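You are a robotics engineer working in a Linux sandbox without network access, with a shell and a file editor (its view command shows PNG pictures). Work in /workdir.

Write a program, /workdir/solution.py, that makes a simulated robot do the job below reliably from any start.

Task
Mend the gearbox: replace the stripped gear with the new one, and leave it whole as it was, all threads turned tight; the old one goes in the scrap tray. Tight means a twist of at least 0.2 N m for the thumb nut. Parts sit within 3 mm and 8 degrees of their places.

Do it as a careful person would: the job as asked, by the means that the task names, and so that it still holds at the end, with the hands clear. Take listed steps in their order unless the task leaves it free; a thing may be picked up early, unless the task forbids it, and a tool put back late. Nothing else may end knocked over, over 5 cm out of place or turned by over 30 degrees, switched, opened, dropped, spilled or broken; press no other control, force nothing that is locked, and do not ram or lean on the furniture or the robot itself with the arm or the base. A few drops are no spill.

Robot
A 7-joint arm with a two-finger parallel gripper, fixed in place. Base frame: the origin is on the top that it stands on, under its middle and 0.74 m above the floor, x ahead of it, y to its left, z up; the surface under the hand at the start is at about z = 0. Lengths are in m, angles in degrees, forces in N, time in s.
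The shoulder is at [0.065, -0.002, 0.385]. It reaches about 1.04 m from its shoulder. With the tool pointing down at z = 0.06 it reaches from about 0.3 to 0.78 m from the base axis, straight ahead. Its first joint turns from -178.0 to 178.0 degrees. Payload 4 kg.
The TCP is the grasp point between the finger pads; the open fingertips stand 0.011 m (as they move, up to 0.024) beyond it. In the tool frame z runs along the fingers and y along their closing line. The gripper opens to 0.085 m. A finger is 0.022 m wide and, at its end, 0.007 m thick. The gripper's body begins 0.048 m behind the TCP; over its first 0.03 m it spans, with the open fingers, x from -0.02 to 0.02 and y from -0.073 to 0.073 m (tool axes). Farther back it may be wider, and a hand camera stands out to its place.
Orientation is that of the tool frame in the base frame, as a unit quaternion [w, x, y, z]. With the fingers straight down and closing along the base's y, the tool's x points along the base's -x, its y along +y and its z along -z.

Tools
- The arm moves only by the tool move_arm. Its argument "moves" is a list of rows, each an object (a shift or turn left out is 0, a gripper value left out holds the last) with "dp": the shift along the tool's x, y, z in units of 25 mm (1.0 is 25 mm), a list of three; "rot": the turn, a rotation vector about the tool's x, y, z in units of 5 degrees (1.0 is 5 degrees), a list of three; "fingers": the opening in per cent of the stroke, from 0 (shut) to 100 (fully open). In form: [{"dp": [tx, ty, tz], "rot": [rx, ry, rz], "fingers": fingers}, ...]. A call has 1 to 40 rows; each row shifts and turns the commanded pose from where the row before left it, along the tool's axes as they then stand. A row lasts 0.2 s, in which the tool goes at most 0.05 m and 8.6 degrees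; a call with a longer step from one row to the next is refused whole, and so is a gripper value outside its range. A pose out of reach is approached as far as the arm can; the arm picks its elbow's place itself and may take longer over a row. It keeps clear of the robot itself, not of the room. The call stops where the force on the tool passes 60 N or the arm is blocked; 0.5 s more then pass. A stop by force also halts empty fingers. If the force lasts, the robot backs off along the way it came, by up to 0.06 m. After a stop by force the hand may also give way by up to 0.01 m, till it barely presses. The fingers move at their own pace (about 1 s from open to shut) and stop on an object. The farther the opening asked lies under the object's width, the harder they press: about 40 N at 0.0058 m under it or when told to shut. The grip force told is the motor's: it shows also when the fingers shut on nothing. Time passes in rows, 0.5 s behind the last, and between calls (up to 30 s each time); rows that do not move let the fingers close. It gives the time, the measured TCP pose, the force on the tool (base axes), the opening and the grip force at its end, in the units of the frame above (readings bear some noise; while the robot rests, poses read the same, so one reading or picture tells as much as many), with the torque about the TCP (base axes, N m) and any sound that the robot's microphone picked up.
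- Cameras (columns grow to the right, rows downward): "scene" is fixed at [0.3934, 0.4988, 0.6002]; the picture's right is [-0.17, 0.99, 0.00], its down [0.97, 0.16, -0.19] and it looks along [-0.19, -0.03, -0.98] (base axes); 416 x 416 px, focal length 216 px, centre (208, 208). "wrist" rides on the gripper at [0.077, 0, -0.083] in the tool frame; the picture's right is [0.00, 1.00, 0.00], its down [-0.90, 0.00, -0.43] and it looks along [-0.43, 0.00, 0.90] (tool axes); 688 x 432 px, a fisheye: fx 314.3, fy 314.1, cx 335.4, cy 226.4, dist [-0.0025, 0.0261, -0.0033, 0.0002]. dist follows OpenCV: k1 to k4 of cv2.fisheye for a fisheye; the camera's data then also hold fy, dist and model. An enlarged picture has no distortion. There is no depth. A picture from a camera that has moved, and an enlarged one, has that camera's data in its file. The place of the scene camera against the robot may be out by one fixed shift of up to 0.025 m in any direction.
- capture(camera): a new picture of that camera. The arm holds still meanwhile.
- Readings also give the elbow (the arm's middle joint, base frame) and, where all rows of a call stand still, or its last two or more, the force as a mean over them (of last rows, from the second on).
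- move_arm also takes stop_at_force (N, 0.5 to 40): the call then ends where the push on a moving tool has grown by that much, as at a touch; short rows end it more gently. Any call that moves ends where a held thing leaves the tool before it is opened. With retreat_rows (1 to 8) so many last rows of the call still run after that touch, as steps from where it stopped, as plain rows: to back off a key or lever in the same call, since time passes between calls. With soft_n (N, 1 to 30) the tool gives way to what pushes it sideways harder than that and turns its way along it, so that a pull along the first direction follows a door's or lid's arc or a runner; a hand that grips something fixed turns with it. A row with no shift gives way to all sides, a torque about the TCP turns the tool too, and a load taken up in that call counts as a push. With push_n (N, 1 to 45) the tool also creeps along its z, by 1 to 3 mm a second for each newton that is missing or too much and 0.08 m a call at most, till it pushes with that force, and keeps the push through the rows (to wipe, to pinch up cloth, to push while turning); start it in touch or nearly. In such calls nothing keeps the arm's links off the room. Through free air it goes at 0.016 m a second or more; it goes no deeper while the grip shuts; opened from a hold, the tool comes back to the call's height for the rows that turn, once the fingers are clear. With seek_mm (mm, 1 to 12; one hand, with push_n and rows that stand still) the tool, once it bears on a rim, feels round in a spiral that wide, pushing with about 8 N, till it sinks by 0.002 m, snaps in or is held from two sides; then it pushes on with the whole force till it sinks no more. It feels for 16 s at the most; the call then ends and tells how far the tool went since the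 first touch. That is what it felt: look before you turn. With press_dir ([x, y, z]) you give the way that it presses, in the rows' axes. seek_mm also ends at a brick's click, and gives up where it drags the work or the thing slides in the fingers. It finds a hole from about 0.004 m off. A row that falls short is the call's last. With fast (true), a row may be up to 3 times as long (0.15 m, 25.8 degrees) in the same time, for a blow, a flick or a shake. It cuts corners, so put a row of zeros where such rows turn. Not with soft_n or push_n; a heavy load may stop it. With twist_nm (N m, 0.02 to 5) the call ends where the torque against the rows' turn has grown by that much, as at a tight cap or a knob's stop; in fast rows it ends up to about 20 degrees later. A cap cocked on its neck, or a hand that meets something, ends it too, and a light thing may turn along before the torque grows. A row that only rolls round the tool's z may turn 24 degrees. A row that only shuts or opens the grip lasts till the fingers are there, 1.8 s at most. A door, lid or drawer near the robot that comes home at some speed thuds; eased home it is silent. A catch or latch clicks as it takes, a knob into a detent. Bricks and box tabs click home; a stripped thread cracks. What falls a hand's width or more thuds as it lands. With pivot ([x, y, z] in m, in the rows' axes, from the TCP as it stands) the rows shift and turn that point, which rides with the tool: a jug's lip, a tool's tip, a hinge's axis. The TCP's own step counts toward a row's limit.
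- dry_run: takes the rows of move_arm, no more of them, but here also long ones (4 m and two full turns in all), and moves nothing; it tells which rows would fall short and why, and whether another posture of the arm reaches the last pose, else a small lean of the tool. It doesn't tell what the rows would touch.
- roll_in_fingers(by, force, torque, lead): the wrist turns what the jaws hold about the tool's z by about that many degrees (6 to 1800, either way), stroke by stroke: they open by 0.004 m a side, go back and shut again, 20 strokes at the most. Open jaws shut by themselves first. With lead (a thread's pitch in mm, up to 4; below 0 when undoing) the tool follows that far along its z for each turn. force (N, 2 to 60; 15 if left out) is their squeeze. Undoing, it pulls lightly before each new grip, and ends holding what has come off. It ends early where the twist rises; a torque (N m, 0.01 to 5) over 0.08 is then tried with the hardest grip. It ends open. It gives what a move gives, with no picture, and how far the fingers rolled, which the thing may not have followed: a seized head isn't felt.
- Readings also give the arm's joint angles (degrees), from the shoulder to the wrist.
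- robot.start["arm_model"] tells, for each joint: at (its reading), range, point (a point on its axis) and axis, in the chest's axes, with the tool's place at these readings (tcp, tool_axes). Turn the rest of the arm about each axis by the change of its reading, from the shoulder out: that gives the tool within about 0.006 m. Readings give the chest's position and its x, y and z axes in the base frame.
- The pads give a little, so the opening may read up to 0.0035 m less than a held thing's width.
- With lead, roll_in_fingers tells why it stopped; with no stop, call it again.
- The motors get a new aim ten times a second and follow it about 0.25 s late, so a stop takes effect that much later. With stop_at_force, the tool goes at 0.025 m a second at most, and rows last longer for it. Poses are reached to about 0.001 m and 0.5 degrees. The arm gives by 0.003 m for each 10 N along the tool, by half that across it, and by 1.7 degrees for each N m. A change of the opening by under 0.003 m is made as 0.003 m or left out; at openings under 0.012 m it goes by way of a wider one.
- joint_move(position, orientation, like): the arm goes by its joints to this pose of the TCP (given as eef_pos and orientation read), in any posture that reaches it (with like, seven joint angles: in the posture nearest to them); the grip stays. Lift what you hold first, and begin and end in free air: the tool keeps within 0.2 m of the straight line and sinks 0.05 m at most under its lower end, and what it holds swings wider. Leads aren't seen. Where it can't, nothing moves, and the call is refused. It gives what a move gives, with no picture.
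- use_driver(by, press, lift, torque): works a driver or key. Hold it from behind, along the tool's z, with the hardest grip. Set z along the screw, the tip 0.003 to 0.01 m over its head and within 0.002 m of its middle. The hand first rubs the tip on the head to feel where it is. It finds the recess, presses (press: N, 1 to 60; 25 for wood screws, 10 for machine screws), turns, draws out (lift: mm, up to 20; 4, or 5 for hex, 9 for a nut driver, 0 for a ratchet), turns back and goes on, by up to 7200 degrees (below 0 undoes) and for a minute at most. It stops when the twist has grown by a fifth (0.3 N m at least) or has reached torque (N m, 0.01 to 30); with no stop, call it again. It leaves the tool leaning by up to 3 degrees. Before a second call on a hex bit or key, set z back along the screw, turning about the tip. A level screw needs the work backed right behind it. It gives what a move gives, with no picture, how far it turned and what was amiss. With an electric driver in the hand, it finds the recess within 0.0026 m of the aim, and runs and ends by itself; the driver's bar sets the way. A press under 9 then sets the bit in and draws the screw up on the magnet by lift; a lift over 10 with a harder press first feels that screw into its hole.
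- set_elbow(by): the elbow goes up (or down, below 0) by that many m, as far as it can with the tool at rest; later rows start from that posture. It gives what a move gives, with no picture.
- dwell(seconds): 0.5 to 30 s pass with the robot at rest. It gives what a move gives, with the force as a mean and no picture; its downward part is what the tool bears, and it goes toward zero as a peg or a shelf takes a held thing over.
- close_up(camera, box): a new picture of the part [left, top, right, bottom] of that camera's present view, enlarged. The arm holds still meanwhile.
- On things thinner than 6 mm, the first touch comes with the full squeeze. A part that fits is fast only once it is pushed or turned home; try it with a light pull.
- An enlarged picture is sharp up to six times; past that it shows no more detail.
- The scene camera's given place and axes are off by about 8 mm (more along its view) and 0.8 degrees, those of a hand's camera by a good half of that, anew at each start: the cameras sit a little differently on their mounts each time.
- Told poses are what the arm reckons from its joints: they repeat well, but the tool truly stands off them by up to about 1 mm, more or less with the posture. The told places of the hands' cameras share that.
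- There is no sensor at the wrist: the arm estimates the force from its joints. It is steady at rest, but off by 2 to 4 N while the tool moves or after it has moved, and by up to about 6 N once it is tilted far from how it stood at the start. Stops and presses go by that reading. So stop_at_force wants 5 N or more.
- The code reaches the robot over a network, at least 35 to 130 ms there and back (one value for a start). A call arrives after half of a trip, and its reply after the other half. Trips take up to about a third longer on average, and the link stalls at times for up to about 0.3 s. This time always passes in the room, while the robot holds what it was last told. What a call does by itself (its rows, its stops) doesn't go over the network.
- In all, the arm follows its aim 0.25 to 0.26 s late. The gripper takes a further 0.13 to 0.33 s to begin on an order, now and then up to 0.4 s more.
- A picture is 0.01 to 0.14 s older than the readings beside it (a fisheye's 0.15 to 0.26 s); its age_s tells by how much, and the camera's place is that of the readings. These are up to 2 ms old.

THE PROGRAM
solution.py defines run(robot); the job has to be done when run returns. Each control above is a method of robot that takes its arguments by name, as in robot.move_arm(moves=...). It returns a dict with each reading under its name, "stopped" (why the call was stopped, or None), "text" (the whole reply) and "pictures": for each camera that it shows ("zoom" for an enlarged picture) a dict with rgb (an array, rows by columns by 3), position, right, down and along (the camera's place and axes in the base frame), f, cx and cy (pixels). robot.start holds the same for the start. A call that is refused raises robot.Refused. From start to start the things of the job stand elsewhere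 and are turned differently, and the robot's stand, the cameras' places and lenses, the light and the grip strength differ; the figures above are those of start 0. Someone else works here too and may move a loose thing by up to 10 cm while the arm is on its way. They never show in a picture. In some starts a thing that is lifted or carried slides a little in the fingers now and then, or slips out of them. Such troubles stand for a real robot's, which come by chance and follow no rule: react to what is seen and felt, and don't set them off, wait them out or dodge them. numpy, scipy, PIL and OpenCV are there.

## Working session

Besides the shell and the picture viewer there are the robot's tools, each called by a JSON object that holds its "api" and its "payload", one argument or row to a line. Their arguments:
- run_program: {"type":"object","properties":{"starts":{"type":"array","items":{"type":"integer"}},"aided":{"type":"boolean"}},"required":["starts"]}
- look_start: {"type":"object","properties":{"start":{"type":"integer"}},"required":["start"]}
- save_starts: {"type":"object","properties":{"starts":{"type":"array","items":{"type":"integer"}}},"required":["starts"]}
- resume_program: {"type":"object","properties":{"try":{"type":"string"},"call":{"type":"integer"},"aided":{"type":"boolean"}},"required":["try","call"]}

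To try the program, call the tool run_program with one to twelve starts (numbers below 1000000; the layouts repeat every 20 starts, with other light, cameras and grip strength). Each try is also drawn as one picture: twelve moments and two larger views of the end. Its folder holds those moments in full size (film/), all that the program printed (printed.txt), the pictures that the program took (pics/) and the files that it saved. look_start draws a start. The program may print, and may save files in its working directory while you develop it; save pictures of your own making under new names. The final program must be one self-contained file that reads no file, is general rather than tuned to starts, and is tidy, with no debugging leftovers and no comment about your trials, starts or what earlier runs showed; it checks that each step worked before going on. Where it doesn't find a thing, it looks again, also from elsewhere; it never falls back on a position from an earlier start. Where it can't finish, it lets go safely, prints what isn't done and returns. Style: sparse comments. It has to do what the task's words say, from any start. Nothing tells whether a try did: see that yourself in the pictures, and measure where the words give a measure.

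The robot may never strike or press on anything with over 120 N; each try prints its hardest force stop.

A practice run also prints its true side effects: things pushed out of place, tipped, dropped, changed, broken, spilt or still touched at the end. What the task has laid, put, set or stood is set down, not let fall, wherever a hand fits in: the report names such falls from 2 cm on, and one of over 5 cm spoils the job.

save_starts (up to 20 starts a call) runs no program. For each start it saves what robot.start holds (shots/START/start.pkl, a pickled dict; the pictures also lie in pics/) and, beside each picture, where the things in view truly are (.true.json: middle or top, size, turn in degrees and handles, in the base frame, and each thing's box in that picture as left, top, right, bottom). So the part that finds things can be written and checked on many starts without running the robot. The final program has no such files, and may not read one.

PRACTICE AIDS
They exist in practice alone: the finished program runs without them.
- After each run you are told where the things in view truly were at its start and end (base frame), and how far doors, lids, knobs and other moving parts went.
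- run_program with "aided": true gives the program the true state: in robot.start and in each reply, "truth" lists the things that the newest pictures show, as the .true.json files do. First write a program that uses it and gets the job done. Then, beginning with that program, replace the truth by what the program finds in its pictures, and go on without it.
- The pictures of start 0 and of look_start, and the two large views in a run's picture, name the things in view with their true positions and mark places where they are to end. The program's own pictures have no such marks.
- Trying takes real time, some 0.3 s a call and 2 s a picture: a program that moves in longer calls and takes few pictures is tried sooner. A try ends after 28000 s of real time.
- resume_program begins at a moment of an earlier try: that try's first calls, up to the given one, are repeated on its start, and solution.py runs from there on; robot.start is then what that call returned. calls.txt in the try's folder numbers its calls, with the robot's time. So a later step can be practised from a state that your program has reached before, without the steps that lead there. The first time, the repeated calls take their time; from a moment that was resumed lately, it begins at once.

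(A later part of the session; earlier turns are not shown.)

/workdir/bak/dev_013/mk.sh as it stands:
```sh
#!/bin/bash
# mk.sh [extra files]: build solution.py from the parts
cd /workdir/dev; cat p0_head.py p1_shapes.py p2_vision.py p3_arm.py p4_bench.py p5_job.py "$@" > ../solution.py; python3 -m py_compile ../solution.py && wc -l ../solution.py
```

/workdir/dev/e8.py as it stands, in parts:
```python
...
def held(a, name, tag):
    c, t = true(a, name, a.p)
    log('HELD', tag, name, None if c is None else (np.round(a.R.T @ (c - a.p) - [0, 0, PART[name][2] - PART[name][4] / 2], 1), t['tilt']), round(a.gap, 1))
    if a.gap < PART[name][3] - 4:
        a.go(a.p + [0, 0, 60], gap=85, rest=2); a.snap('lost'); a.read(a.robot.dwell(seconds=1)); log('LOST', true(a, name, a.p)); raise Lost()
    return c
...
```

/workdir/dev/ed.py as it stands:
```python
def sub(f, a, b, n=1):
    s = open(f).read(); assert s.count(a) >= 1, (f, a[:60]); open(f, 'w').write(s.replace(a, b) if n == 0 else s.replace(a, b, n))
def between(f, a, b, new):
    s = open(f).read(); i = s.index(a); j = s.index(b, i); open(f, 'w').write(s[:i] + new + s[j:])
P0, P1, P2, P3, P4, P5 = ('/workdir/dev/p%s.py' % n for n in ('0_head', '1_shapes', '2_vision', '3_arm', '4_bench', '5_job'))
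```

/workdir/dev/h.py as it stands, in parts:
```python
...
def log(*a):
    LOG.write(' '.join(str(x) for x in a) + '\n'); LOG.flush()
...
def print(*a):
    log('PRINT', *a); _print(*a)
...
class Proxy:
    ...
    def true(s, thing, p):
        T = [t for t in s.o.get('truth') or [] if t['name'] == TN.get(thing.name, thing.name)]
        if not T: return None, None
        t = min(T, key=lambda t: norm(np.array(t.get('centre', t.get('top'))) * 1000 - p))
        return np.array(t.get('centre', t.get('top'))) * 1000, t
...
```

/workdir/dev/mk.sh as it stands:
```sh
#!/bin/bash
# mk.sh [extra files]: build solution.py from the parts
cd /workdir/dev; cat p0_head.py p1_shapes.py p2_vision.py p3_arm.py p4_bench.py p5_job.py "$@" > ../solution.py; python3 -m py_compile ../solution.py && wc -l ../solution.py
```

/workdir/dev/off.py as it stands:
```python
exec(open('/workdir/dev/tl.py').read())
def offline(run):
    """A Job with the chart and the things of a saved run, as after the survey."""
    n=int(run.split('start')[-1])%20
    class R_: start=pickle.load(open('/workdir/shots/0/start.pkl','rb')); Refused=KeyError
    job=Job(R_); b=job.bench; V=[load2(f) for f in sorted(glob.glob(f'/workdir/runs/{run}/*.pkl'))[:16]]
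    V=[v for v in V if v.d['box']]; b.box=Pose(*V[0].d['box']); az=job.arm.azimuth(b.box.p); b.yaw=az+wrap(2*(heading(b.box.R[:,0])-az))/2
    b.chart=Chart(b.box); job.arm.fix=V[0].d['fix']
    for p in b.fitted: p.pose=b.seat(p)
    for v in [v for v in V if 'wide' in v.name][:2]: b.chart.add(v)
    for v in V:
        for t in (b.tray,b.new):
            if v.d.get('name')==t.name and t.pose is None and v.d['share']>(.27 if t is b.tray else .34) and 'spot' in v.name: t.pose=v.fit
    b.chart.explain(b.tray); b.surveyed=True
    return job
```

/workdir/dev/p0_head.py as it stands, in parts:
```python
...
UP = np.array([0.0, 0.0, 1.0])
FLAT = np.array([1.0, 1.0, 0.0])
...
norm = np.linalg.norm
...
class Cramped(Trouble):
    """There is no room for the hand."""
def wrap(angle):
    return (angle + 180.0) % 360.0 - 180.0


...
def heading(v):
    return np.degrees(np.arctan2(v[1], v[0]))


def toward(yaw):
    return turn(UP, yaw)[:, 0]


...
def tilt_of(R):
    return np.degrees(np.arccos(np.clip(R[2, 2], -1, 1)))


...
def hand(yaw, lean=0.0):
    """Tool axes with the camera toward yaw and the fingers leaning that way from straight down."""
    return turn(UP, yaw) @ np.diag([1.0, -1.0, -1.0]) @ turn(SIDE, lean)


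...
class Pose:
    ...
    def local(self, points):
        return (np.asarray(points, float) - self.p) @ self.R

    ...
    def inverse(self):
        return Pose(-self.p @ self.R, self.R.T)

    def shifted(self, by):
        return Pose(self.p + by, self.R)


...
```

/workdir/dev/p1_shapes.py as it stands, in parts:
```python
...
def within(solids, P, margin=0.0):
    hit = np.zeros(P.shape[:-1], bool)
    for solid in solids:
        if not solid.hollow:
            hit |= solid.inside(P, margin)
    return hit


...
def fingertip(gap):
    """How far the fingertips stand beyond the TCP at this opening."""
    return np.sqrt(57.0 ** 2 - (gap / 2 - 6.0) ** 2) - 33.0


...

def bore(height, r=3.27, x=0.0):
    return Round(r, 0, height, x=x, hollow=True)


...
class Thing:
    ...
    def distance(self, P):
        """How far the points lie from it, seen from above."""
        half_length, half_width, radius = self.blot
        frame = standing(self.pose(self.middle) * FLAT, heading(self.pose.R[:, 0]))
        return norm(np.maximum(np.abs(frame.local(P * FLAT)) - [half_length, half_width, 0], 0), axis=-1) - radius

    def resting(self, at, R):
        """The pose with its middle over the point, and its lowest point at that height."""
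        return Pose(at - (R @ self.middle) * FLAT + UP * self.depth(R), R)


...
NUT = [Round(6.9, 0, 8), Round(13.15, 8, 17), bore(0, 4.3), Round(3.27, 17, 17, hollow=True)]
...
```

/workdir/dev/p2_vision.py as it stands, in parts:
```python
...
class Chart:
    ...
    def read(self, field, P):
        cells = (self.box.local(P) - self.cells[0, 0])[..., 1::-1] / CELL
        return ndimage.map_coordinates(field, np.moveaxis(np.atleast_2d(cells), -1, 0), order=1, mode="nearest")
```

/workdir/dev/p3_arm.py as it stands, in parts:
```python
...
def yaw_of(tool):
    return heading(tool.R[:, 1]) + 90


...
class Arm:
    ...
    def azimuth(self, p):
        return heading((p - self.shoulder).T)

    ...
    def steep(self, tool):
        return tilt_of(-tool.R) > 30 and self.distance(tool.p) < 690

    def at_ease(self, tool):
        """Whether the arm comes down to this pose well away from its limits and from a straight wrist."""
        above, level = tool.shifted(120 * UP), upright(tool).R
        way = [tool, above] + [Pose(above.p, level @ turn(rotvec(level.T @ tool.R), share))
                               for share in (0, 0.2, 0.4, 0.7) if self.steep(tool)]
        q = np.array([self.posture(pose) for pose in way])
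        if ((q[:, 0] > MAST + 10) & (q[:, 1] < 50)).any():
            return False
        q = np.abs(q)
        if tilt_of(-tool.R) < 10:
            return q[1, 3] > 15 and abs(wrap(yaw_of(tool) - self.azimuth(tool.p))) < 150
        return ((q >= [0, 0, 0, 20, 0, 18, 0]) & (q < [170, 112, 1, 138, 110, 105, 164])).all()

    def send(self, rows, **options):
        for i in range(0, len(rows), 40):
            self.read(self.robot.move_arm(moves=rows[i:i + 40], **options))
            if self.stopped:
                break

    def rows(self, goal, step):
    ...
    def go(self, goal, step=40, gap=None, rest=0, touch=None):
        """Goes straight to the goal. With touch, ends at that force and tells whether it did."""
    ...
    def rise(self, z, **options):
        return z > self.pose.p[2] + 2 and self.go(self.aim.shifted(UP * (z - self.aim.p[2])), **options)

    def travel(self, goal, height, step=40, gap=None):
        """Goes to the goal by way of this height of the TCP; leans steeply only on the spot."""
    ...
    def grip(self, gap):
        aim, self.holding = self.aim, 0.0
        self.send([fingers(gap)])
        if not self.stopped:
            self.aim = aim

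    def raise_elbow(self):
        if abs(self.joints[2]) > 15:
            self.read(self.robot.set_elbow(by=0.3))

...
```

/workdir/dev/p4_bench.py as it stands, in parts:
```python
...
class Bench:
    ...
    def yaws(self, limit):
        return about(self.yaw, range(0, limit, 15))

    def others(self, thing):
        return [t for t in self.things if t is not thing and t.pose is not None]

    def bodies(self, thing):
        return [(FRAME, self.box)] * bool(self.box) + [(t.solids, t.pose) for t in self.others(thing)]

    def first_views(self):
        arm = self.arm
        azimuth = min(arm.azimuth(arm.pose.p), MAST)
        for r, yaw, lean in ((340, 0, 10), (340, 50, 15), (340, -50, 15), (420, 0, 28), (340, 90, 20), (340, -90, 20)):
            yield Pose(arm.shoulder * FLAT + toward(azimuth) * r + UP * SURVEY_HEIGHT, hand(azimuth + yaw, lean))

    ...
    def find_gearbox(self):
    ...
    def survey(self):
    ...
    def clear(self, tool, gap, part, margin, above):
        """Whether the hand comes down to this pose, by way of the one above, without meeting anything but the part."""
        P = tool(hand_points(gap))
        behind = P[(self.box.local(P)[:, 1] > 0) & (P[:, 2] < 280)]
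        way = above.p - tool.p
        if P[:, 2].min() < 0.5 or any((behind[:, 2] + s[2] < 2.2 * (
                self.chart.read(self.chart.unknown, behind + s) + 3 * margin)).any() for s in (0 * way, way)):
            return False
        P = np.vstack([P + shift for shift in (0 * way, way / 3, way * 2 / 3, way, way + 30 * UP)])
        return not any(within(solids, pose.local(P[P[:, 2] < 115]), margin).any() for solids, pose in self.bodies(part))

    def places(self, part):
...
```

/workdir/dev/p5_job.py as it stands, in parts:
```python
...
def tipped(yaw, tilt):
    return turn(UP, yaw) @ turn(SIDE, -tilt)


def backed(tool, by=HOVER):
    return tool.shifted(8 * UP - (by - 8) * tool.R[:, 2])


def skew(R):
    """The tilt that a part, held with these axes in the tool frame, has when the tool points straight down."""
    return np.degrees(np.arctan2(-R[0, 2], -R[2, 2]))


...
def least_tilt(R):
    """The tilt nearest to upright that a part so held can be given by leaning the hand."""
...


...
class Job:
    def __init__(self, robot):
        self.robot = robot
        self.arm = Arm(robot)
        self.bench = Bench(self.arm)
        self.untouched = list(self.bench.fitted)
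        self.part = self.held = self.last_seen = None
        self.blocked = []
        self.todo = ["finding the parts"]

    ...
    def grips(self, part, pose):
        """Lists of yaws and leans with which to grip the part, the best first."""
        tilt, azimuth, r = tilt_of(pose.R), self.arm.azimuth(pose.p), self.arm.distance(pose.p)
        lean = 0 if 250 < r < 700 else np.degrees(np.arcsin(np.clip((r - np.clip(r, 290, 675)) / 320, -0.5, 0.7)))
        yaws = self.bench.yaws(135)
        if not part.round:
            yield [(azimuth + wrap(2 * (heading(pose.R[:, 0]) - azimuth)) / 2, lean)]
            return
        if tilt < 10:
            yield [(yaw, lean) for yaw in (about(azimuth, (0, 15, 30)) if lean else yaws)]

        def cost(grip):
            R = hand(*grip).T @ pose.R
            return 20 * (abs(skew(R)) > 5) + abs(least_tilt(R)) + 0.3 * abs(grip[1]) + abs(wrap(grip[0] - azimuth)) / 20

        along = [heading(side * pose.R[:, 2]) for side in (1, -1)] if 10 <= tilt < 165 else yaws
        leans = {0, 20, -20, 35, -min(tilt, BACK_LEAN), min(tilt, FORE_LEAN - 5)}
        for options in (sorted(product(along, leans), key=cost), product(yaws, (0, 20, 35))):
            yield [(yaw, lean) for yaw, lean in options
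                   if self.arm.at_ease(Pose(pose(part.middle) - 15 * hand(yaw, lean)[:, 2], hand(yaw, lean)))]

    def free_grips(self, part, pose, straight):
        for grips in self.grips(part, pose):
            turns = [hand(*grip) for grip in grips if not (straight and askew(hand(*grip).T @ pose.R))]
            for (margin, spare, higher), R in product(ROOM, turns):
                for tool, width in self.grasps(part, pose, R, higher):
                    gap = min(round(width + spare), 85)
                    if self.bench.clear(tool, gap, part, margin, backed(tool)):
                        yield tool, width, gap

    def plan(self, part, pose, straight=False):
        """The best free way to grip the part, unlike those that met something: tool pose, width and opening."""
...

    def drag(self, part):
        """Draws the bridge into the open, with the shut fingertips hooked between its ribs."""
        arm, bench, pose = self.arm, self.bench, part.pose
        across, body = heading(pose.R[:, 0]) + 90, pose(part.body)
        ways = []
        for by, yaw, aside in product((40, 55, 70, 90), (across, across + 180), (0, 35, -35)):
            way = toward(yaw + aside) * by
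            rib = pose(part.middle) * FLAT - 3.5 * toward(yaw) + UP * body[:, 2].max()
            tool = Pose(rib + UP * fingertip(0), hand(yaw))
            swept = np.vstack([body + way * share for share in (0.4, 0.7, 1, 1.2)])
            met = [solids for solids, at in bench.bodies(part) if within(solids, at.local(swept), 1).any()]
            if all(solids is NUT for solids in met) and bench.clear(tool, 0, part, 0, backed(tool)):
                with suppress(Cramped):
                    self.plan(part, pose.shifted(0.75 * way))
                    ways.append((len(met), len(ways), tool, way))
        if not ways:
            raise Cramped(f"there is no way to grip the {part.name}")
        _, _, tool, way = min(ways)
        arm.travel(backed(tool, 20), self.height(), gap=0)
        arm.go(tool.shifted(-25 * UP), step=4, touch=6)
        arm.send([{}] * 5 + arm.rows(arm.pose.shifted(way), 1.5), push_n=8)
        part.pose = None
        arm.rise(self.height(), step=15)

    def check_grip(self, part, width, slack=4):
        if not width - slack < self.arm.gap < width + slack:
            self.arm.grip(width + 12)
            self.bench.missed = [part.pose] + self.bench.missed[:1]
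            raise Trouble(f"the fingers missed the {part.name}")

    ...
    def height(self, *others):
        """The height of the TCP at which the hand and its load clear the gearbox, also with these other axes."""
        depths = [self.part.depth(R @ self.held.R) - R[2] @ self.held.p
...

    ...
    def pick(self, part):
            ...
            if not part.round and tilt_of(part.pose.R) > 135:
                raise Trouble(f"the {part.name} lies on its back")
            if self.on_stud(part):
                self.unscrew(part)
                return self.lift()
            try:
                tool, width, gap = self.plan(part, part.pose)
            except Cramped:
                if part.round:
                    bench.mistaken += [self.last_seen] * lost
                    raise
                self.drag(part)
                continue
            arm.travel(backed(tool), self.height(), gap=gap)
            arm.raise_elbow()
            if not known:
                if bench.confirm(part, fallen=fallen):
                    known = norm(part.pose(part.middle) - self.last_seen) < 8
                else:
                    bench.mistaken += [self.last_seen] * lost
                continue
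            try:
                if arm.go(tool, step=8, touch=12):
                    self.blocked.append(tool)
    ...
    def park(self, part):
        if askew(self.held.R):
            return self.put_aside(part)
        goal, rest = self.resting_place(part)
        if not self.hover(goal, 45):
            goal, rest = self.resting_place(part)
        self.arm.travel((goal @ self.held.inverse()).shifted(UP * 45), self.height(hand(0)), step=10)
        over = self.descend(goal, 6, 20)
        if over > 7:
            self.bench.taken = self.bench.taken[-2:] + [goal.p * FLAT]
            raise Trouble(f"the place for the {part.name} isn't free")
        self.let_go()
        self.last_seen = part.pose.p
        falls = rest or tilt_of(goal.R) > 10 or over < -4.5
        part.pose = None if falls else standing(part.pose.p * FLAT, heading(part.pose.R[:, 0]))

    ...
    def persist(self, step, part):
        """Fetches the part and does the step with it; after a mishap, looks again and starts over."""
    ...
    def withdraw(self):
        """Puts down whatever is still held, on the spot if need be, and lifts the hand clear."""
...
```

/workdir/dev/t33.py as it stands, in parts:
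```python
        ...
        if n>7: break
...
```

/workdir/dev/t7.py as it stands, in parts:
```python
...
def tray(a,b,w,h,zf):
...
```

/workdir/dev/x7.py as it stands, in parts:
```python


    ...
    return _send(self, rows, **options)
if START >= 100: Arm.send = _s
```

```bash
cd /workdir; mkdir -p bak/dev_024; cp dev/p*.py bak/dev_024/; cat dev/ed.py; cat > /tmp/e.py <<'E'
exec(open('/workdir/dev/ed.py').read())
sub(P3,'''        return tilt_of(-tool.R) > 30 and self.distance(tool.p) < 690
''','''        return tilt_of(-tool.R) > 30 and 250 < self.distance(tool.p) < 690
''')
sub(P3,'''            return q[1, 3] > 15 and abs(wrap(yaw_of(tool) - self.azimuth(tool.p))) < 150
''','''            return q[0, 3] < 143 and q[1, 3] > 15 and abs(wrap(yaw_of(tool) - self.azimuth(tool.p))) < 150
''')
sub(P4,'''    def first_views(self):
''','''    def touches(self, P, part, margin):
        return any(within(solids, pose.local(P), margin).any() for solids, pose in self.bodies(part))

    def first_views(self):
''')
sub(P4,'''        return not any(within(solids, pose.local(P[P[:, 2] < 115]), margin).any() for solids, pose in self.bodies(part))
''','''        return not self.touches(P[P[:, 2] < 115], part, margin)
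''')
sub(P5,'''                    if self.bench.clear(tool, gap, part, margin, backed(tool)):
                        yield tool, width, gap
''','''                    if self.bench.clear(tool, gap, part, margin, backed(tool)) and not self.bench.touches(
                            tool(between_pads(width, gap)), part, 0):
                        yield tool, width, gap
''')
sub(P1,'''def bore(height''','''def between_pads(width, gap):
    """Points that the pads sweep as they shut from this opening on this width."""
    y = np.arange(width / 2, gap / 2, 1.5)
    return np.array(list(product((-10, 0, 10), np.r_[-y, y], fingertip(gap) - np.arange(1, 30, 7))))


def bore(height''')
sub(P5,'''            return 20 * (abs(skew(R)) > 5) + abs(least_tilt(R)) + 0.3 * abs(grip[1]) + abs(wrap(grip[0] - azimuth)) / 20
''','''            swing = abs(wrap(grip[0] - yaw_of(self.arm.pose)))
            return 20 * (abs(skew(R)) > 5) + abs(least_tilt(R)) + 0.3 * abs(grip[1]) + swing / 20
''')
sub(P5,'product(yaws, (0, 20, 35))','product(yaws, (0, 20, 35, -20))')
sub(P5,'''        if over > 7:
''','''        if over > (13 if self.arm.steep(self.arm.pose) else 7):
''')
between(P5,'    def drag(self, part):','    def check_grip(','''    def drag(self, part):
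        """Draws the part into the open, with the shut fingertips on top of it or hooked between its ribs."""
        arm, bench, pose = self.arm, self.bench, part.pose
        across, body = heading(pose.R[:, 0]) + 90, pose(part.body)
        turns = product(bench.yaws(120), (0, 180)) if part.round else product((across, across + 180), (0, 35, -35))
        ways = []
        for by, (yaw, aside) in product((40, 55, 70, 90), turns):
            way = toward(yaw + aside) * by
            top = pose(part.middle) * FLAT - 3.5 * toward(yaw) * (not part.round) + UP * body[:, 2].max()
            tool = Pose(top + UP * fingertip(0), hand(yaw))
            swept = np.vstack([body + way * share for share in (0.15, 0.4, 0.7, 1, 1.2)[not part.round:]])
            met = [solids for solids, at in bench.bodies(part) if within(solids, at.local(swept), 1).any()]
            if all(solids is NUT for solids in met) and bench.clear(tool, 0, part, 0, backed(tool)):
                with suppress(Cramped):
                    self.plan(part, pose.shifted(0.75 * way))
                    ways.append((len(met), len(ways), tool, way))
        if not ways:
            raise Cramped(f"there is no way to grip the {part.name}")
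        _, _, tool, way = min(ways)
        arm.travel(backed(tool, 20), self.height(), gap=0)
        arm.go(tool.shifted(-25 * UP), step=4, touch=6)
        arm.send([{}] * 5 + arm.rows(arm.pose.shifted(way), 1.5), push_n=8)
        part.pose = None
        arm.rise(self.height(), step=15)

''')
sub(P5,'''                if part.round:
                    bench.mistaken += [self.last_seen] * lost
                    raise
                self.drag(part)
                continue
            arm.travel(backed(tool), self.height(), gap=gap)
            arm.raise_elbow()
''','''                if part.round and not any(norm(p - self.last_seen) < 10 for p in self.cramped):
                    self.cramped.append(self.last_seen)
                    bench.mistaken += [self.last_seen] * lost
                    raise
                self.drag(part)
                continue
            try:
                arm.travel(backed(tool), self.height(), gap=gap)
            except Trouble:
                self.blocked.append(tool)
                raise
            arm.raise_elbow()
''')
sub(P5,"        self.blocked = []\n","        self.blocked, self.cramped = [], []\n")
E
python3 /tmp/e.py; dev/mk.sh; python3 dev/t33.py
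```

```text
def sub(f, a, b, n=1):
    s = open(f).read(); assert s.count(a) >= 1, (f, a[:60]); open(f, 'w').write(s.replace(a, b) if n == 0 else s.replace(a, b, n))
def between(f, a, b, new):
    s = open(f).read(); i = s.index(a); j = s.index(b, i); open(f, 'w').write(s[:i] + new + s[j:])
P0, P1, P2, P3, P4, P5 = ('/workdir/dev/p%s.py' % n for n in ('0_head', '1_shapes', '2_vision', '3_arm', '4_bench', '5_job'))
1523 ../solution.py
024_start118 204.16887689934723 26.56541435106431
yaw 78 lean -38 26.3 34 [241.  97.  28.] [ 65.  62.   0. 129.  52.  30. -15.] [ 67.  42.   0. 129.  32.  45.   8.]
yaw 63 lean -38 26.3 34 [243.  97.  28.] [ 57.  62.   0. 124.  37.  34.  -5.] [ 59.  43.   0. 124.  24.  50.   9.]
yaw 48 lean -38 26.3 34 [244.  97.  28.] [ 50.  61.   0. 119.  25.  37.  -1.] [ 52.  44.   0. 119.  17.  54.   8.]
yaw -87 lean -38 26.3 34 [245.  87.  28.] [-16.  63.   0. 132. -64.  29.  23.] [-19.  41.   0. 133. -37.  42.  -5.]
yaw 33 lean -38 26.3 34 [245.  96.  28.] [ 43.  62.   0. 116.  16.  40.   1.] [ 44.  45.   0. 115.  12.  58.   6.]
yaw -72 lean -38 26.3 34 [246.  87.  28.] [ -8.  62.   0. 127. -45.  31.  10.] [-11.  42.   0. 127. -28.  47.  -8.]
yaw 18 lean -38 26.3 34 [246.  95.  28.] [ 35.  62.   0. 114.   8.  42.   1.] [ 36.  46.   0. 113.   6.  60.   4.]
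yaw -57 lean -38 26.3 34 [247.  89.  28.] [ -1.  62.   0. 122. -31.  35.   3.] [ -3.  43.   0. 121. -21.  52.  -9.]
024_start119 681.2946717026443 -99.65977999909701
yaw -95 lean -38 26.3 50 [ -61. -670.   28.] [-116.   84.    0.   35.  -39.   74.  -63.] [-118.   74.    0.   37.  -37.   81.  -67.]
yaw -110 lean -38 26.3 50 [ -60. -668.   28.] [-116.   76.    0.   56.  -48.   56.  -63.] [-118.   65.    0.   60.  -44.   63.  -68.]
yaw 130 lean -38 26.3 50 [ -49. -668.   28.] [-84.  70.   0.  75.  67.  37.  59.] [-82.  56.   0.  80.  57.  42.  69.]
yaw 115 lean -38 26.3 50 [ -48. -670.   28.] [-83.  74.   0.  61.  52.  51.  62.] [-81.  62.   0.  65.  46.  58.  69.]
yaw 100 lean -38 26.3 50 [ -48. -672.   28.] [-83.  81.   0.  43.  41.  67.  63.] [-81.  70.   0.  46.  39.  75.  67.]
yaw -80 lean -20 26.3 50 [ -58. -672.   27.] [-108.   83.    0.   29.  -20.   75.  -65.] [-109.   74.    0.   28.  -19.   85.  -68.]
yaw -95 lean -20 26.3 50 [ -58. -671.   27.] [-109.   77.    0.   44.  -23.   63.  -75.] [-110.   67.    0.   44.  -21.   72.  -78.]
yaw -110 lean -20 26.3 50 [ -57. -670.   27.] [-109.   73.    0.   54.  -25.   52.  -85.] [-110.   62.    0.   56.  -23.   61.  -89.]
024_start123 249.17539996292686 -83.27710732670033
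yaw 83 lean 0 53.75372094452984 78 [ 102. -252.   32.] [ -81.   51.    0.  142. -180.   13. -100.] [-81.  27.   0. 141.  -0.  12.  80.]
yaw -97 lean 0 53.753720944529846 78 [ 102. -252.   32.] [ -81.   51.    0.  142. -180.   13.   80.] [ -81.   27.    0.  141.   -0.   12. -100.]
yaw 83 lean 0 53.75372094452984 68 [ 102. -252.   32.] [ -81.   51.    0.  142. -180.   13. -100.] [-81.  27.   0. 141.  -0.  12.  80.]
yaw -97 lean 0 53.753720944529846 68 [ 102. -252.   32.] [ -81.   51.    0.  142. -180.   13.   80.] [ -81.   27.    0.  141.   -0.   12. -100.]
yaw 53 lean 0 57.0 65 [  91. -250.   41.] [ -83.   50.    0.  143. -180.   13. -127.] [-83.  27.   0. 142.  -0.  12.  53.]
yaw 83 lean 0 53.75372094452984 62 [ 102. -252.   32.] [ -81.   51.    0.  142. -180.   13. -100.] [-81.  27.   0. 141.  -0.  12.  80.]
yaw -97 lean 0 53.753720944529846 62 [ 102. -252.   32.] [ -81.   51.    0.  142. -180.   13.   80.] [ -81.   27.    0.  141.   -0.   12. -100.]
yaw -127 lean 0 57.0 65 [  91. -250.   41.] [ -83.   50.    0.  143. -180.   13.   53.] [ -83.   27.    0.  142.   -0.   12. -127.]
```

```bash
cd /workdir; cat > /tmp/e.py <<'E'
exec(open('/workdir/dev/ed.py').read())
sub(P5,"(0.15, 0.4, 0.7, 1, 1.2)[not part.round:]","(0.4, 0.7, 1, 1.2)")
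E
python3 /tmp/e.py; cat dev/x6.py
```

```text
# stress fixture: every part is let fall a few times along its carry and has to be fetched again
import os
START = int(os.getcwd().split('start')[-1]); RNG = np.random.default_rng(START)
TIMES = {'thumb nut': 0, 'bridge': 5} if START % 2 == 0 else {'thumb nut': 0, 'bridge': 0, 'encoder disc': 2, 'blue gear': 2, 'black gear': 2, 'stripped gear': 2}
def _stress(self):
    bench, arm = self.bench, self.arm
    bench.find_gearbox(); bench.survey(); self.todo = []
    for part in bench.fitted:
        if part.name not in TIMES: break
        def drop(part):
            seat = bench.seat(part); goal, _ = self.resting_place(part)
            tool = standing(seat.p, bench.yaw) @ self.held.inverse(); h = self.height(); tool = tool.shifted(UP * (h - tool.p[2]))
            arm.travel(tool, h); way = (goal.p - seat.p) * FLAT; d = RNG.uniform(0, min(norm(way), 110))
            rows = arm.rows(tool.shifted(way), 25) + [{}] * 3; k = int(d / 25)
            if d < 12: rows = [{}] * 3; k = 0
            rows[max(0, k - 1)] = dict(rows[max(0, k - 1)], **fingers(arm.gap + 8))
            if d < 60: rows = arm.rows(tool.shifted(way / norm(way) * d), 25) + [{}] * 3; rows[0].update(fingers(arm.gap + 8))
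            else: rows = rows[:k + 2]
            arm.holding = 0.0; arm.send(rows); arm.grip(part.width + 12); self.last_seen = arm.pose.p; part.pose = None
            robot = PX; robot.dwell(seconds=1); robot.capture(camera='wrist')
            c, t = PX.true(part, arm.pose.p)
            log('INJECT', part.name, 'd %.0f' % d, '->', *(('unseen',) if c is None else (bench.box.local(c).round(), 'tilt', t.get('tilt'))))
        try:
            for k in range(TIMES[part.name]): self.persist(drop, part)
            self.persist(self.park, part)
        except Trouble as t:
            print('FAIL', t); self.withdraw(); break
if START < 100: Job.work = _stress
```

```bash
cd /workdir; cat > dev/x8.py <<'E'


# fixture: parts are let fall beside the walls of the tray and the gearbox
import os
START = int(os.getcwd().split('start')[-1]); RNG = np.random.default_rng(START)
def _walls(self):
    bench, arm = self.bench, self.arm
    bench.find_gearbox(); bench.survey(); self.todo = []
    order = [(bench.new, 3), (bench.nuts[0], 3)] if START % 2 else [(bench.nuts[0], 0), (bench.nuts[1], 0), (bench.bridge, 0), (bench.disc, 2), (bench.blue, 2), (bench.black, 2)]
    for part, times in order:
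        def drop(part):
            for _ in range(200):
                wall, half = (bench.tray.pose, (65, 55)) if RNG.random() < 0.6 else (bench.box, (104, 48))
                k = RNG.integers(2); off = np.array([RNG.uniform(-1, 1) * h * .8 for h in half] + [0]); off[k] = RNG.choice([-1, 1]) * (half[k] + part.blot[2] + RNG.uniform(2, 10))
                spot = wall(off) * FLAT
                if bench.box.local(spot)[1] < 60 and 300 < arm.distance(spot) < 660 and all(t.distance(spot) > part.blot[2] for t in bench.others(part)): break
            goal = part.resting(spot + UP * 36, tipped(bench.yaw + RNG.uniform(-60, 60), RNG.choice([-28, 28])))
            tool = goal @ self.held.inverse()
            arm.travel(tool.shifted(UP * 90), self.height(tool.R)); arm.go(tool, step=8, touch=10)
            arm.grip(arm.gap + 24); arm.rise(200); self.last_seen = spot; part.pose = None
            PX.capture(camera='wrist'); c, t = PX.true(part, arm.pose.p)
            log('INJECT', part.name, 'tray' if wall is not bench.box else 'box', off.round(), '->', *(('unseen',) if c is None else (wall.local(c).round(), 'tilt', t.get('tilt'))))
        try:
            for k in range(times): self.persist(drop, part)
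            self.persist(self.park, part)
        except Trouble as t:
            print('FAIL', t); self.withdraw(); break
if 1000 <= START < 2000: Job.work = _walls
E
sed -i 's/^if START >= 100: Arm.send/if 100 <= START < 1000: Arm.send/' dev/x7.py; dev/mk.sh h.py x7.py x8.py
```

```text
1633 ../solution.py
```

{"api": "run_program", "payload": {
  "starts": [1001,1002,1003,1004,1005,1006,1007,1008,1009,1011],
  "aided": true
}}

```text
start 1001: the program ran to its end; ended at 680 s after 339 calls; force stops 1, the hardest at 60 N; side effects: none; picture: runs/025_start1001/film.png
truly, at the start (base frame, m): new gear middle [0.352, -0.15, 0.025], turned 95.0 degrees; black gear middle [0.45, -0.076, 0.064], turned -180.0 degrees; blue gear middle [0.41, -0.076, 0.061], turned -177.0 degrees; encoder disc middle [0.41, -0.076, 0.077], turned 180.0 degrees; bearing bridge middle [0.45, -0.076, 0.093], turned 180.0 degrees; thumb nut middle [0.536, -0.076, 0.097], turned 180.0 degrees; thumb nut middle [0.364, -0.076, 0.097], turned 180.0 degrees; stripped gear middle [0.49, -0.076, 0.059], turned 180.0 degrees; scrap top [0.72, -0.126, 0.004], turned 180.0 degrees; leaflet middle [0.553, -0.307, 0.133], turned -180.0 degrees; scrap tray middle [0.72, -0.126, 0.014], turned 180.0 degrees
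truly, at the end (base frame, m): new gear middle [0.61, 0.035, 0.025], turned -90.0 degrees; black gear middle [0.45, -0.076, 0.064], turned -180.0 degrees; blue gear middle [0.41, -0.076, 0.061], turned -177.0 degrees; encoder disc middle [0.41, -0.076, 0.077], turned 180.0 degrees; bearing bridge middle [0.45, -0.076, 0.093], turned 180.0 degrees; thumb nut middle [0.611, -0.036, 0.009], turned -119.0 degrees; thumb nut middle [0.364, -0.076, 0.097], turned -180.0 degrees; stripped gear middle [0.49, -0.076, 0.059], turned 180.0 degrees; scrap top [0.721, -0.126, 0.004], turned 180.0 degrees; scrap tray middle [0.721, -0.126, 0.014], turned 180.0 degrees; leaflet middle [0.553, -0.307, 0.133], turned -180.0 degrees
thumb nut: there is no way to grip the thumb nut
thumb nut: the thumb nut is not to be seen
The gearbox is mended.

start 1002: the program ran to its end; ended at 500 s after 232 calls; force stops 0; side effects: none; picture: runs/025_start1002/film.png
truly, at the start (base frame, m): new gear middle [0.404, 0.149, 0.025], turned 106.0 degrees; black gear middle [0.372, 0.264, 0.064], turned -135.0 degrees; blue gear middle [0.344, 0.236, 0.061], turned -132.0 degrees; encoder disc middle [0.344, 0.236, 0.077], turned -135.0 degrees; bearing bridge middle [0.372, 0.264, 0.093], turned -135.0 degrees; thumb nut middle [0.433, 0.325, 0.097], turned -135.0 degrees; thumb nut middle [0.311, 0.204, 0.097], turned -135.0 degrees; stripped gear middle [0.4, 0.293, 0.059], turned -135.0 degrees; scrap top [0.598, 0.42, 0.004], turned -135.0 degrees; leaflet middle [0.537, 0.046, 0.133], turned -136.0 degrees; scrap tray middle [0.598, 0.42, 0.014], turned -135.0 degrees
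truly, at the end (base frame, m): new gear middle [0.404, 0.149, 0.025], turned 106.0 degrees; black gear middle [0.372, 0.264, 0.064], turned -135.0 degrees; blue gear middle [0.507, 0.375, 0.009], turned -120.0 degrees; encoder disc middle [0.395, 0.441, 0.007], turned -115.0 degrees; bearing bridge middle [0.267, 0.386, 0.008], turned -135.0 degrees; thumb nut middle [0.458, 0.405, 0.009], turned -115.0 degrees; thumb nut middle [0.295, 0.329, 0.009], turned -97.0 degrees; stripped gear middle [0.4, 0.293, 0.059], turned -135.0 degrees; scrap top [0.598, 0.42, 0.004], turned -135.0 degrees; scrap tray middle [0.598, 0.42, 0.014], turned -135.0 degrees; leaflet middle [0.537, 0.046, 0.133], turned -136.0 degrees
encoder disc: the arm didn't get there: out of reach
blue gear: the arm didn't get there: out of reach
blue gear: the arm didn't get there: out of reach
blue gear: the arm didn't get there: out of reach
blue gear: the arm didn't get there: out of reach
FAIL the blue gear can't be managed
The gearbox is mended.

start 1003: the program ran to its end; ended at 66 s after 43 calls; force stops 0; side effects: none; picture: runs/025_start1003/film.png
truly, at the start (base frame, m): new gear middle [0.292, -0.745, 0.025], turned -80.0 degrees; black gear middle [0.126, -0.5, 0.064], turned -90.0 degrees; blue gear middle [0.126, -0.54, 0.061], turned -87.0 degrees; encoder disc middle [0.126, -0.54, 0.077], turned -90.0 degrees; bearing bridge middle [0.126, -0.5, 0.093], turned -90.0 degrees; thumb nut middle [0.126, -0.414, 0.097], turned -90.0 degrees; thumb nut middle [0.126, -0.586, 0.097], turned -90.0 degrees; stripped gear middle [0.126, -0.46, 0.059], turned -90.0 degrees; scrap top [0.176, -0.23, 0.004], turned -90.0 degrees; leaflet middle [0.403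, -0.416, 0.133], turned -82.0 degrees; scrap tray middle [0.176, -0.23, 0.014], turned -90.0 degrees
truly, at the end (base frame, m): new gear middle [0.292, -0.745, 0.025], turned -80.0 degrees; black gear middle [0.126, -0.5, 0.064], turned -90.0 degrees; blue gear middle [0.126, -0.54, 0.061], turned -87.0 degrees; encoder disc middle [0.126, -0.54, 0.077], turned -90.0 degrees; bearing bridge middle [0.126, -0.5, 0.093], turned -90.0 degrees; thumb nut middle [0.126, -0.414, 0.097], turned -90.0 degrees; thumb nut middle [0.126, -0.586, 0.097], turned -90.0 degrees; stripped gear middle [0.126, -0.46, 0.059], turned -90.0 degrees; scrap top [0.176, -0.23, 0.004], turned -90.0 degrees; leaflet middle [0.403, -0.416, 0.133], turned -82.0 degrees; scrap tray middle [0.176, -0.23, 0.014], turned -90.0 degrees
Stopped: the gearbox is not to be seen.
Not done: finding the parts.

start 1004: the program ran to its end; ended at 572 s after 276 calls; force stops 0; side effects: none; picture: runs/025_start1004/film.png
truly, at the start (base frame, m): new gear middle [0.218, -0.799, 0.025], turned -171.0 degrees; black gear middle [0.126, -0.5, 0.064], turned -90.0 degrees; blue gear middle [0.126, -0.54, 0.061], turned -87.0 degrees; encoder disc middle [0.126, -0.54, 0.077], turned -90.0 degrees; bearing bridge middle [0.126, -0.5, 0.093], turned -90.0 degrees; thumb nut middle [0.126, -0.414, 0.097], turned -90.0 degrees; thumb nut middle [0.126, -0.586, 0.097], turned -90.0 degrees; stripped gear middle [0.126, -0.46, 0.059], turned -90.0 degrees; scrap top [0.176, -0.23, 0.004], turned -90.0 degrees; leaflet middle [0.398, -0.415, 0.133], turned -104.0 degrees; scrap tray middle [0.176, -0.23, 0.014], turned -90.0 degrees
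truly, at the end (base frame, m): new gear middle [0.218, -0.799, 0.025], turned -171.0 degrees; black gear middle [0.004, -0.341, 0.021], turned 150.0 degrees; blue gear middle [0.016, -0.502, 0.009], turned -140.0 degrees; encoder disc middle [0.016, -0.582, 0.007], turned -76.0 degrees; bearing bridge middle [-0.054, -0.501, 0.008], turned -90.0 degrees; thumb nut middle [0.025, -0.402, 0.009], turned -81.0 degrees; thumb nut middle [0.087, -0.661, 0.009], turned -80.0 degrees; stripped gear middle [0.126, -0.46, 0.059], turned -90.0 degrees; scrap top [0.176, -0.23, 0.004], turned -90.0 degrees; scrap tray middle [0.176, -0.23, 0.014], turned -90.0 degrees; leaflet middle [0.398, -0.415, 0.133], turned -104.0 degrees
encoder disc: the arm didn't get there: out of reach
encoder disc: the arm didn't get there: out of reach
black gear: the arm didn't get there: out of reach
The gearbox is mended.

start 1005: the program ran to its end; ended at 673 s after 332 calls; force stops 0; side effects: none; picture: runs/025_start1005/film.png
truly, at the start (base frame, m): new gear middle [0.124, -0.681, 0.025], turned 153.0 degrees; black gear middle [0.126, -0.5, 0.064], turned -90.0 degrees; blue gear middle [0.126, -0.54, 0.061], turned -87.0 degrees; encoder disc middle [0.126, -0.54, 0.077], turned -90.0 degrees; bearing bridge middle [0.126, -0.5, 0.093], turned -90.0 degrees; thumb nut middle [0.126, -0.414, 0.097], turned -90.0 degrees; thumb nut middle [0.126, -0.586, 0.097], turned -90.0 degrees; stripped gear middle [0.126, -0.46, 0.059], turned -90.0 degrees; scrap top [0.176, -0.23, 0.004], turned -90.0 degrees
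truly, at the end (base frame, m): new gear middle [0.016, -0.4, 0.025], turned -80.0 degrees; black gear middle [0.126, -0.5, 0.064], turned -90.0 degrees; blue gear middle [0.126, -0.54, 0.061], turned -87.0 degrees; encoder disc middle [0.126, -0.54, 0.077], turned -90.0 degrees; bearing bridge middle [0.126, -0.5, 0.093], turned -90.0 degrees; thumb nut middle [0.086, -0.341, 0.009], turned 84.0 degrees; thumb nut middle [0.126, -0.586, 0.097], turned -90.0 degrees; stripped gear middle [0.126, -0.46, 0.059], turned -90.0 degrees; scrap top [0.179, -0.224, 0.004], turned -91.0 degrees; scrap tray middle [0.179, -0.224, 0.014], turned -91.0 degrees; leaflet middle [0.394, -0.552, 0.133], turned -78.0 degrees
thumb nut: the arm didn't get there: out of reach
thumb nut: there is no way to grip the thumb nut
thumb nut: the thumb nut is not to be seen
thumb nut: the arm didn't get there: out of reach
thumb nut: the arm didn't get there: out of reach
The gearbox is mended.

start 1006: the program ran to its end; ended at 612 s after 289 calls; force stops 0; side effects: none; picture: runs/025_start1006/film.png
truly, at the start (base frame, m): new gear middle [0.448, -0.165, 0.025], turned 138.0 degrees; black gear middle [0.45, -0.076, 0.064], turned -180.0 degrees; blue gear middle [0.41, -0.076, 0.061], turned -177.0 degrees; encoder disc middle [0.41, -0.076, 0.077], turned 180.0 degrees; bearing bridge middle [0.45, -0.076, 0.093], turned 180.0 degrees; thumb nut middle [0.536, -0.076, 0.097], turned 180.0 degrees; thumb nut middle [0.364, -0.076, 0.097], turned 180.0 degrees; stripped gear middle [0.49, -0.076, 0.059], turned 180.0 degrees; scrap top [0.72, -0.126, 0.004], turned 180.0 degrees; leaflet middle [0.369, -0.388, 0.133], turned 175.0 degrees; scrap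 tray middle [0.72, -0.126, 0.014], turned 180.0 degrees
truly, at the end (base frame, m): new gear middle [0.448, -0.165, 0.025], turned 138.0 degrees; black gear middle [0.591, 0.065, 0.021], turned 124.0 degrees; blue gear middle [0.521, 0.034, 0.009], turned 80.0 degrees; encoder disc middle [0.4, 0.033, 0.007], turned 128.0 degrees; bearing bridge middle [0.45, 0.104, 0.008], turned -180.0 degrees; thumb nut middle [0.619, -0.029, 0.011], turned -162.0 degrees; thumb nut middle [0.46, 0.024, 0.009], turned -150.0 degrees; stripped gear middle [0.49, -0.076, 0.059], turned 180.0 degrees; scrap top [0.72, -0.126, 0.004], turned 180.0 degrees; scrap tray middle [0.72, -0.126, 0.014], turned 180.0 degrees
encoder disc: the fingers missed the encoder disc
blue gear: the arm didn't get there: out of reach
The gearbox is mended.

start 1007: the program ran to its end; ended at 288 s after 170 calls; force stops 0; side effects: none; picture: runs/025_start1007/film.png
truly, at the start (base frame, m): new gear middle [0.048, -0.632, 0.025], turned 72.0 degrees; black gear middle [0.126, -0.5, 0.064], turned -90.0 degrees; blue gear middle [0.126, -0.54, 0.061], turned -87.0 degrees; encoder disc middle [0.126, -0.54, 0.077], turned -90.0 degrees; bearing bridge middle [0.126, -0.5, 0.093], turned -90.0 degrees; thumb nut middle [0.126, -0.414, 0.097], turned -90.0 degrees; thumb nut middle [0.126, -0.586, 0.097], turned -90.0 degrees; stripped gear middle [0.126, -0.46, 0.059], turned -90.0 degrees; scrap top [0.223, -0.494, 0.004], turned -94.0 degrees; scrap tray middle [0.223, -0.494, 0.014], turned -94.0 degrees; leaflet middle [0.437, -0.472, 0.133], turned -85.0 degrees
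truly, at the end (base frame, m): new gear middle [0.063, -0.447, 0.025], turned 85.0 degrees; black gear middle [0.126, -0.5, 0.064], turned -90.0 degrees; blue gear middle [0.126, -0.54, 0.061], turned -87.0 degrees; encoder disc middle [0.126, -0.54, 0.077], turned -90.0 degrees; bearing bridge middle [0.126, -0.5, 0.093], turned -90.0 degrees; thumb nut middle [0.126, -0.414, 0.097], turned -90.0 degrees; thumb nut middle [0.126, -0.586, 0.097], turned -90.0 degrees; stripped gear middle [0.126, -0.46, 0.059], turned -90.0 degrees; scrap top [0.223, -0.494, 0.004], turned -94.0 degrees; scrap tray middle [0.223, -0.494, 0.014], turned -94.0 degrees; leaflet middle [0.437, -0.472, 0.133], turned -85.0 degrees
new gear: the new gear doesn't come free
new gear: the new gear doesn't come free
new gear: the new gear doesn't come free
new gear: the new gear doesn't come free
FAIL the new gear can't be managed
The gearbox is mended.

start 1008: the program ran to its end; ended at 682 s after 331 calls; force stops 0; side effects: none; picture: runs/025_start1008/film.png
truly, at the start (base frame, m): new gear middle [0.109, -0.793, 0.025], turned 61.0 degrees; black gear middle [0.126, -0.5, 0.064], turned -90.0 degrees; blue gear middle [0.126, -0.54, 0.061], turned -87.0 degrees; encoder disc middle [0.126, -0.54, 0.077], turned -90.0 degrees; bearing bridge middle [0.126, -0.5, 0.093], turned -90.0 degrees; thumb nut middle [0.126, -0.414, 0.097], turned -90.0 degrees; thumb nut middle [0.126, -0.586, 0.097], turned -90.0 degrees; stripped gear middle [0.126, -0.46, 0.059], turned -90.0 degrees; scrap top [0.176, -0.23, 0.004], turned -90.0 degrees; leaflet middle [0.398, -0.46, 0.133], turned -81.0 degrees; scrap tray middle [0.176, -0.23, 0.014], turned -90.0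 degrees
truly, at the end (base frame, m): new gear middle [0.109, -0.793, 0.025], turned 61.0 degrees; black gear middle [-0.013, -0.351, 0.021], turned 167.0 degrees; blue gear middle [0.016, -0.501, 0.009], turned -126.0 degrees; encoder disc middle [0.016, -0.58, 0.007], turned -132.0 degrees; bearing bridge middle [-0.054, -0.5, 0.008], turned -90.0 degrees; thumb nut middle [0.027, -0.401, 0.009], turned -153.0 degrees; thumb nut middle [0.086, -0.661, 0.009], turned -80.0 degrees; stripped gear middle [0.126, -0.46, 0.059], turned -90.0 degrees; scrap top [0.176, -0.23, 0.004], turned -90.0 degrees; scrap tray middle [0.176, -0.23, 0.014], turned -90.0 degrees
black gear: the arm didn't get there: out of reach
black gear: the arm didn't get there: out of reach
The gearbox is mended.

start 1009: the program ran to its end; ended at 473 s after 227 calls; force stops 0; side effects: none; picture: runs/025_start1009/film.png
truly, at the start (base frame, m): new gear middle [0.072, -0.716, 0.025], turned 70.0 degrees; black gear middle [0.126, -0.5, 0.064], turned -90.0 degrees; blue gear middle [0.126, -0.54, 0.061], turned -87.0 degrees; encoder disc middle [0.126, -0.54, 0.077], turned -90.0 degrees; bearing bridge middle [0.126, -0.5, 0.093], turned -90.0 degrees; thumb nut middle [0.126, -0.414, 0.097], turned -90.0 degrees; thumb nut middle [0.126, -0.586, 0.097], turned -90.0 degrees; stripped gear middle [0.126, -0.46, 0.059], turned -90.0 degrees; scrap top [0.176, -0.23, 0.004], turned -90.0 degrees; leaflet middle [0.421, -0.398, 0.133], turned -95.0 degrees; scrap tray middle [0.176, -0.23, 0.014], turned -90.0 degrees
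truly, at the end (base frame, m): new gear middle [0.014, -0.402, 0.025], turned 73.0 degrees; black gear middle [0.126, -0.5, 0.064], turned -90.0 degrees; blue gear middle [0.126, -0.54, 0.061], turned -87.0 degrees; encoder disc middle [0.126, -0.54, 0.077], turned -90.0 degrees; bearing bridge middle [0.126, -0.5, 0.093], turned -90.0 degrees; thumb nut middle [0.11, -0.222, 0.013], turned 19.0 degrees; stripped gear middle [0.126, -0.46, 0.059], turned -90.0 degrees; scrap top [0.178, -0.23, 0.004], turned -90.0 degrees; scrap tray middle [0.178, -0.23, 0.014], turned -90.0 degrees; leaflet middle [0.421, -0.398, 0.133], turned -95.0 degrees
new gear: the arm didn't get there: out of reach
new gear: the arm didn't get there: out of reach
new gear: the arm didn't get there: out of reach
thumb nut: the arm didn't get there: out of reach
thumb nut: there is no way to grip the thumb nut
thumb nut: there is no way to grip the thumb nut
thumb nut: the thumb nut is not to be seen
thumb nut: the arm didn't get there: out of reach
thumb nut: the arm didn't get there: out of reach
thumb nut: the arm didn't get there: out of reach
thumb nut: the arm didn't get there: out of reach
FAIL the thumb nut can't be managed
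The gearbox is mended.

start 1011: the program ran to its end; ended at 581 s after 287 calls; force stops 0; side effects: none; picture: runs/025_start1011/film.png
truly, at the start (base frame, m): new gear middle [0.495, -0.175, 0.025], turned 172.0 degrees; black gear middle [0.45, -0.076, 0.064], turned -180.0 degrees; blue gear middle [0.41, -0.076, 0.061], turned -177.0 degrees; encoder disc middle [0.41, -0.076, 0.077], turned 180.0 degrees; bearing bridge middle [0.45, -0.076, 0.093], turned 180.0 degrees; thumb nut middle [0.536, -0.076, 0.097], turned 180.0 degrees; thumb nut middle [0.364, -0.076, 0.097], turned 180.0 degrees; stripped gear middle [0.49, -0.076, 0.059], turned 180.0 degrees; scrap top [0.72, -0.126, 0.004], turned 180.0 degrees
truly, at the end (base frame, m): new gear middle [0.612, 0.032, 0.025], turned -86.0 degrees; black gear middle [0.45, -0.076, 0.064], turned -180.0 degrees; blue gear middle [0.41, -0.076, 0.061], turned -177.0 degrees; encoder disc middle [0.41, -0.076, 0.077], turned 180.0 degrees; bearing bridge middle [0.45, -0.076, 0.093], turned 180.0 degrees; thumb nut middle [0.61, -0.038, 0.009], turned 105.0 degrees; thumb nut middle [0.364, -0.076, 0.097], turned -180.0 degrees; stripped gear middle [0.49, -0.076, 0.059], turned 180.0 degrees; scrap top [0.725, -0.128, 0.004], turned 179.0 degrees; scrap tray middle [0.725, -0.128, 0.014], turned 179.0 degrees; leaflet middle [0.52, -0.351, 0.133], turned -171.0 degrees
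new gear: the arm didn't get there: out of reach
thumb nut: it slipped out of the fingers
The gearbox is mended.
```

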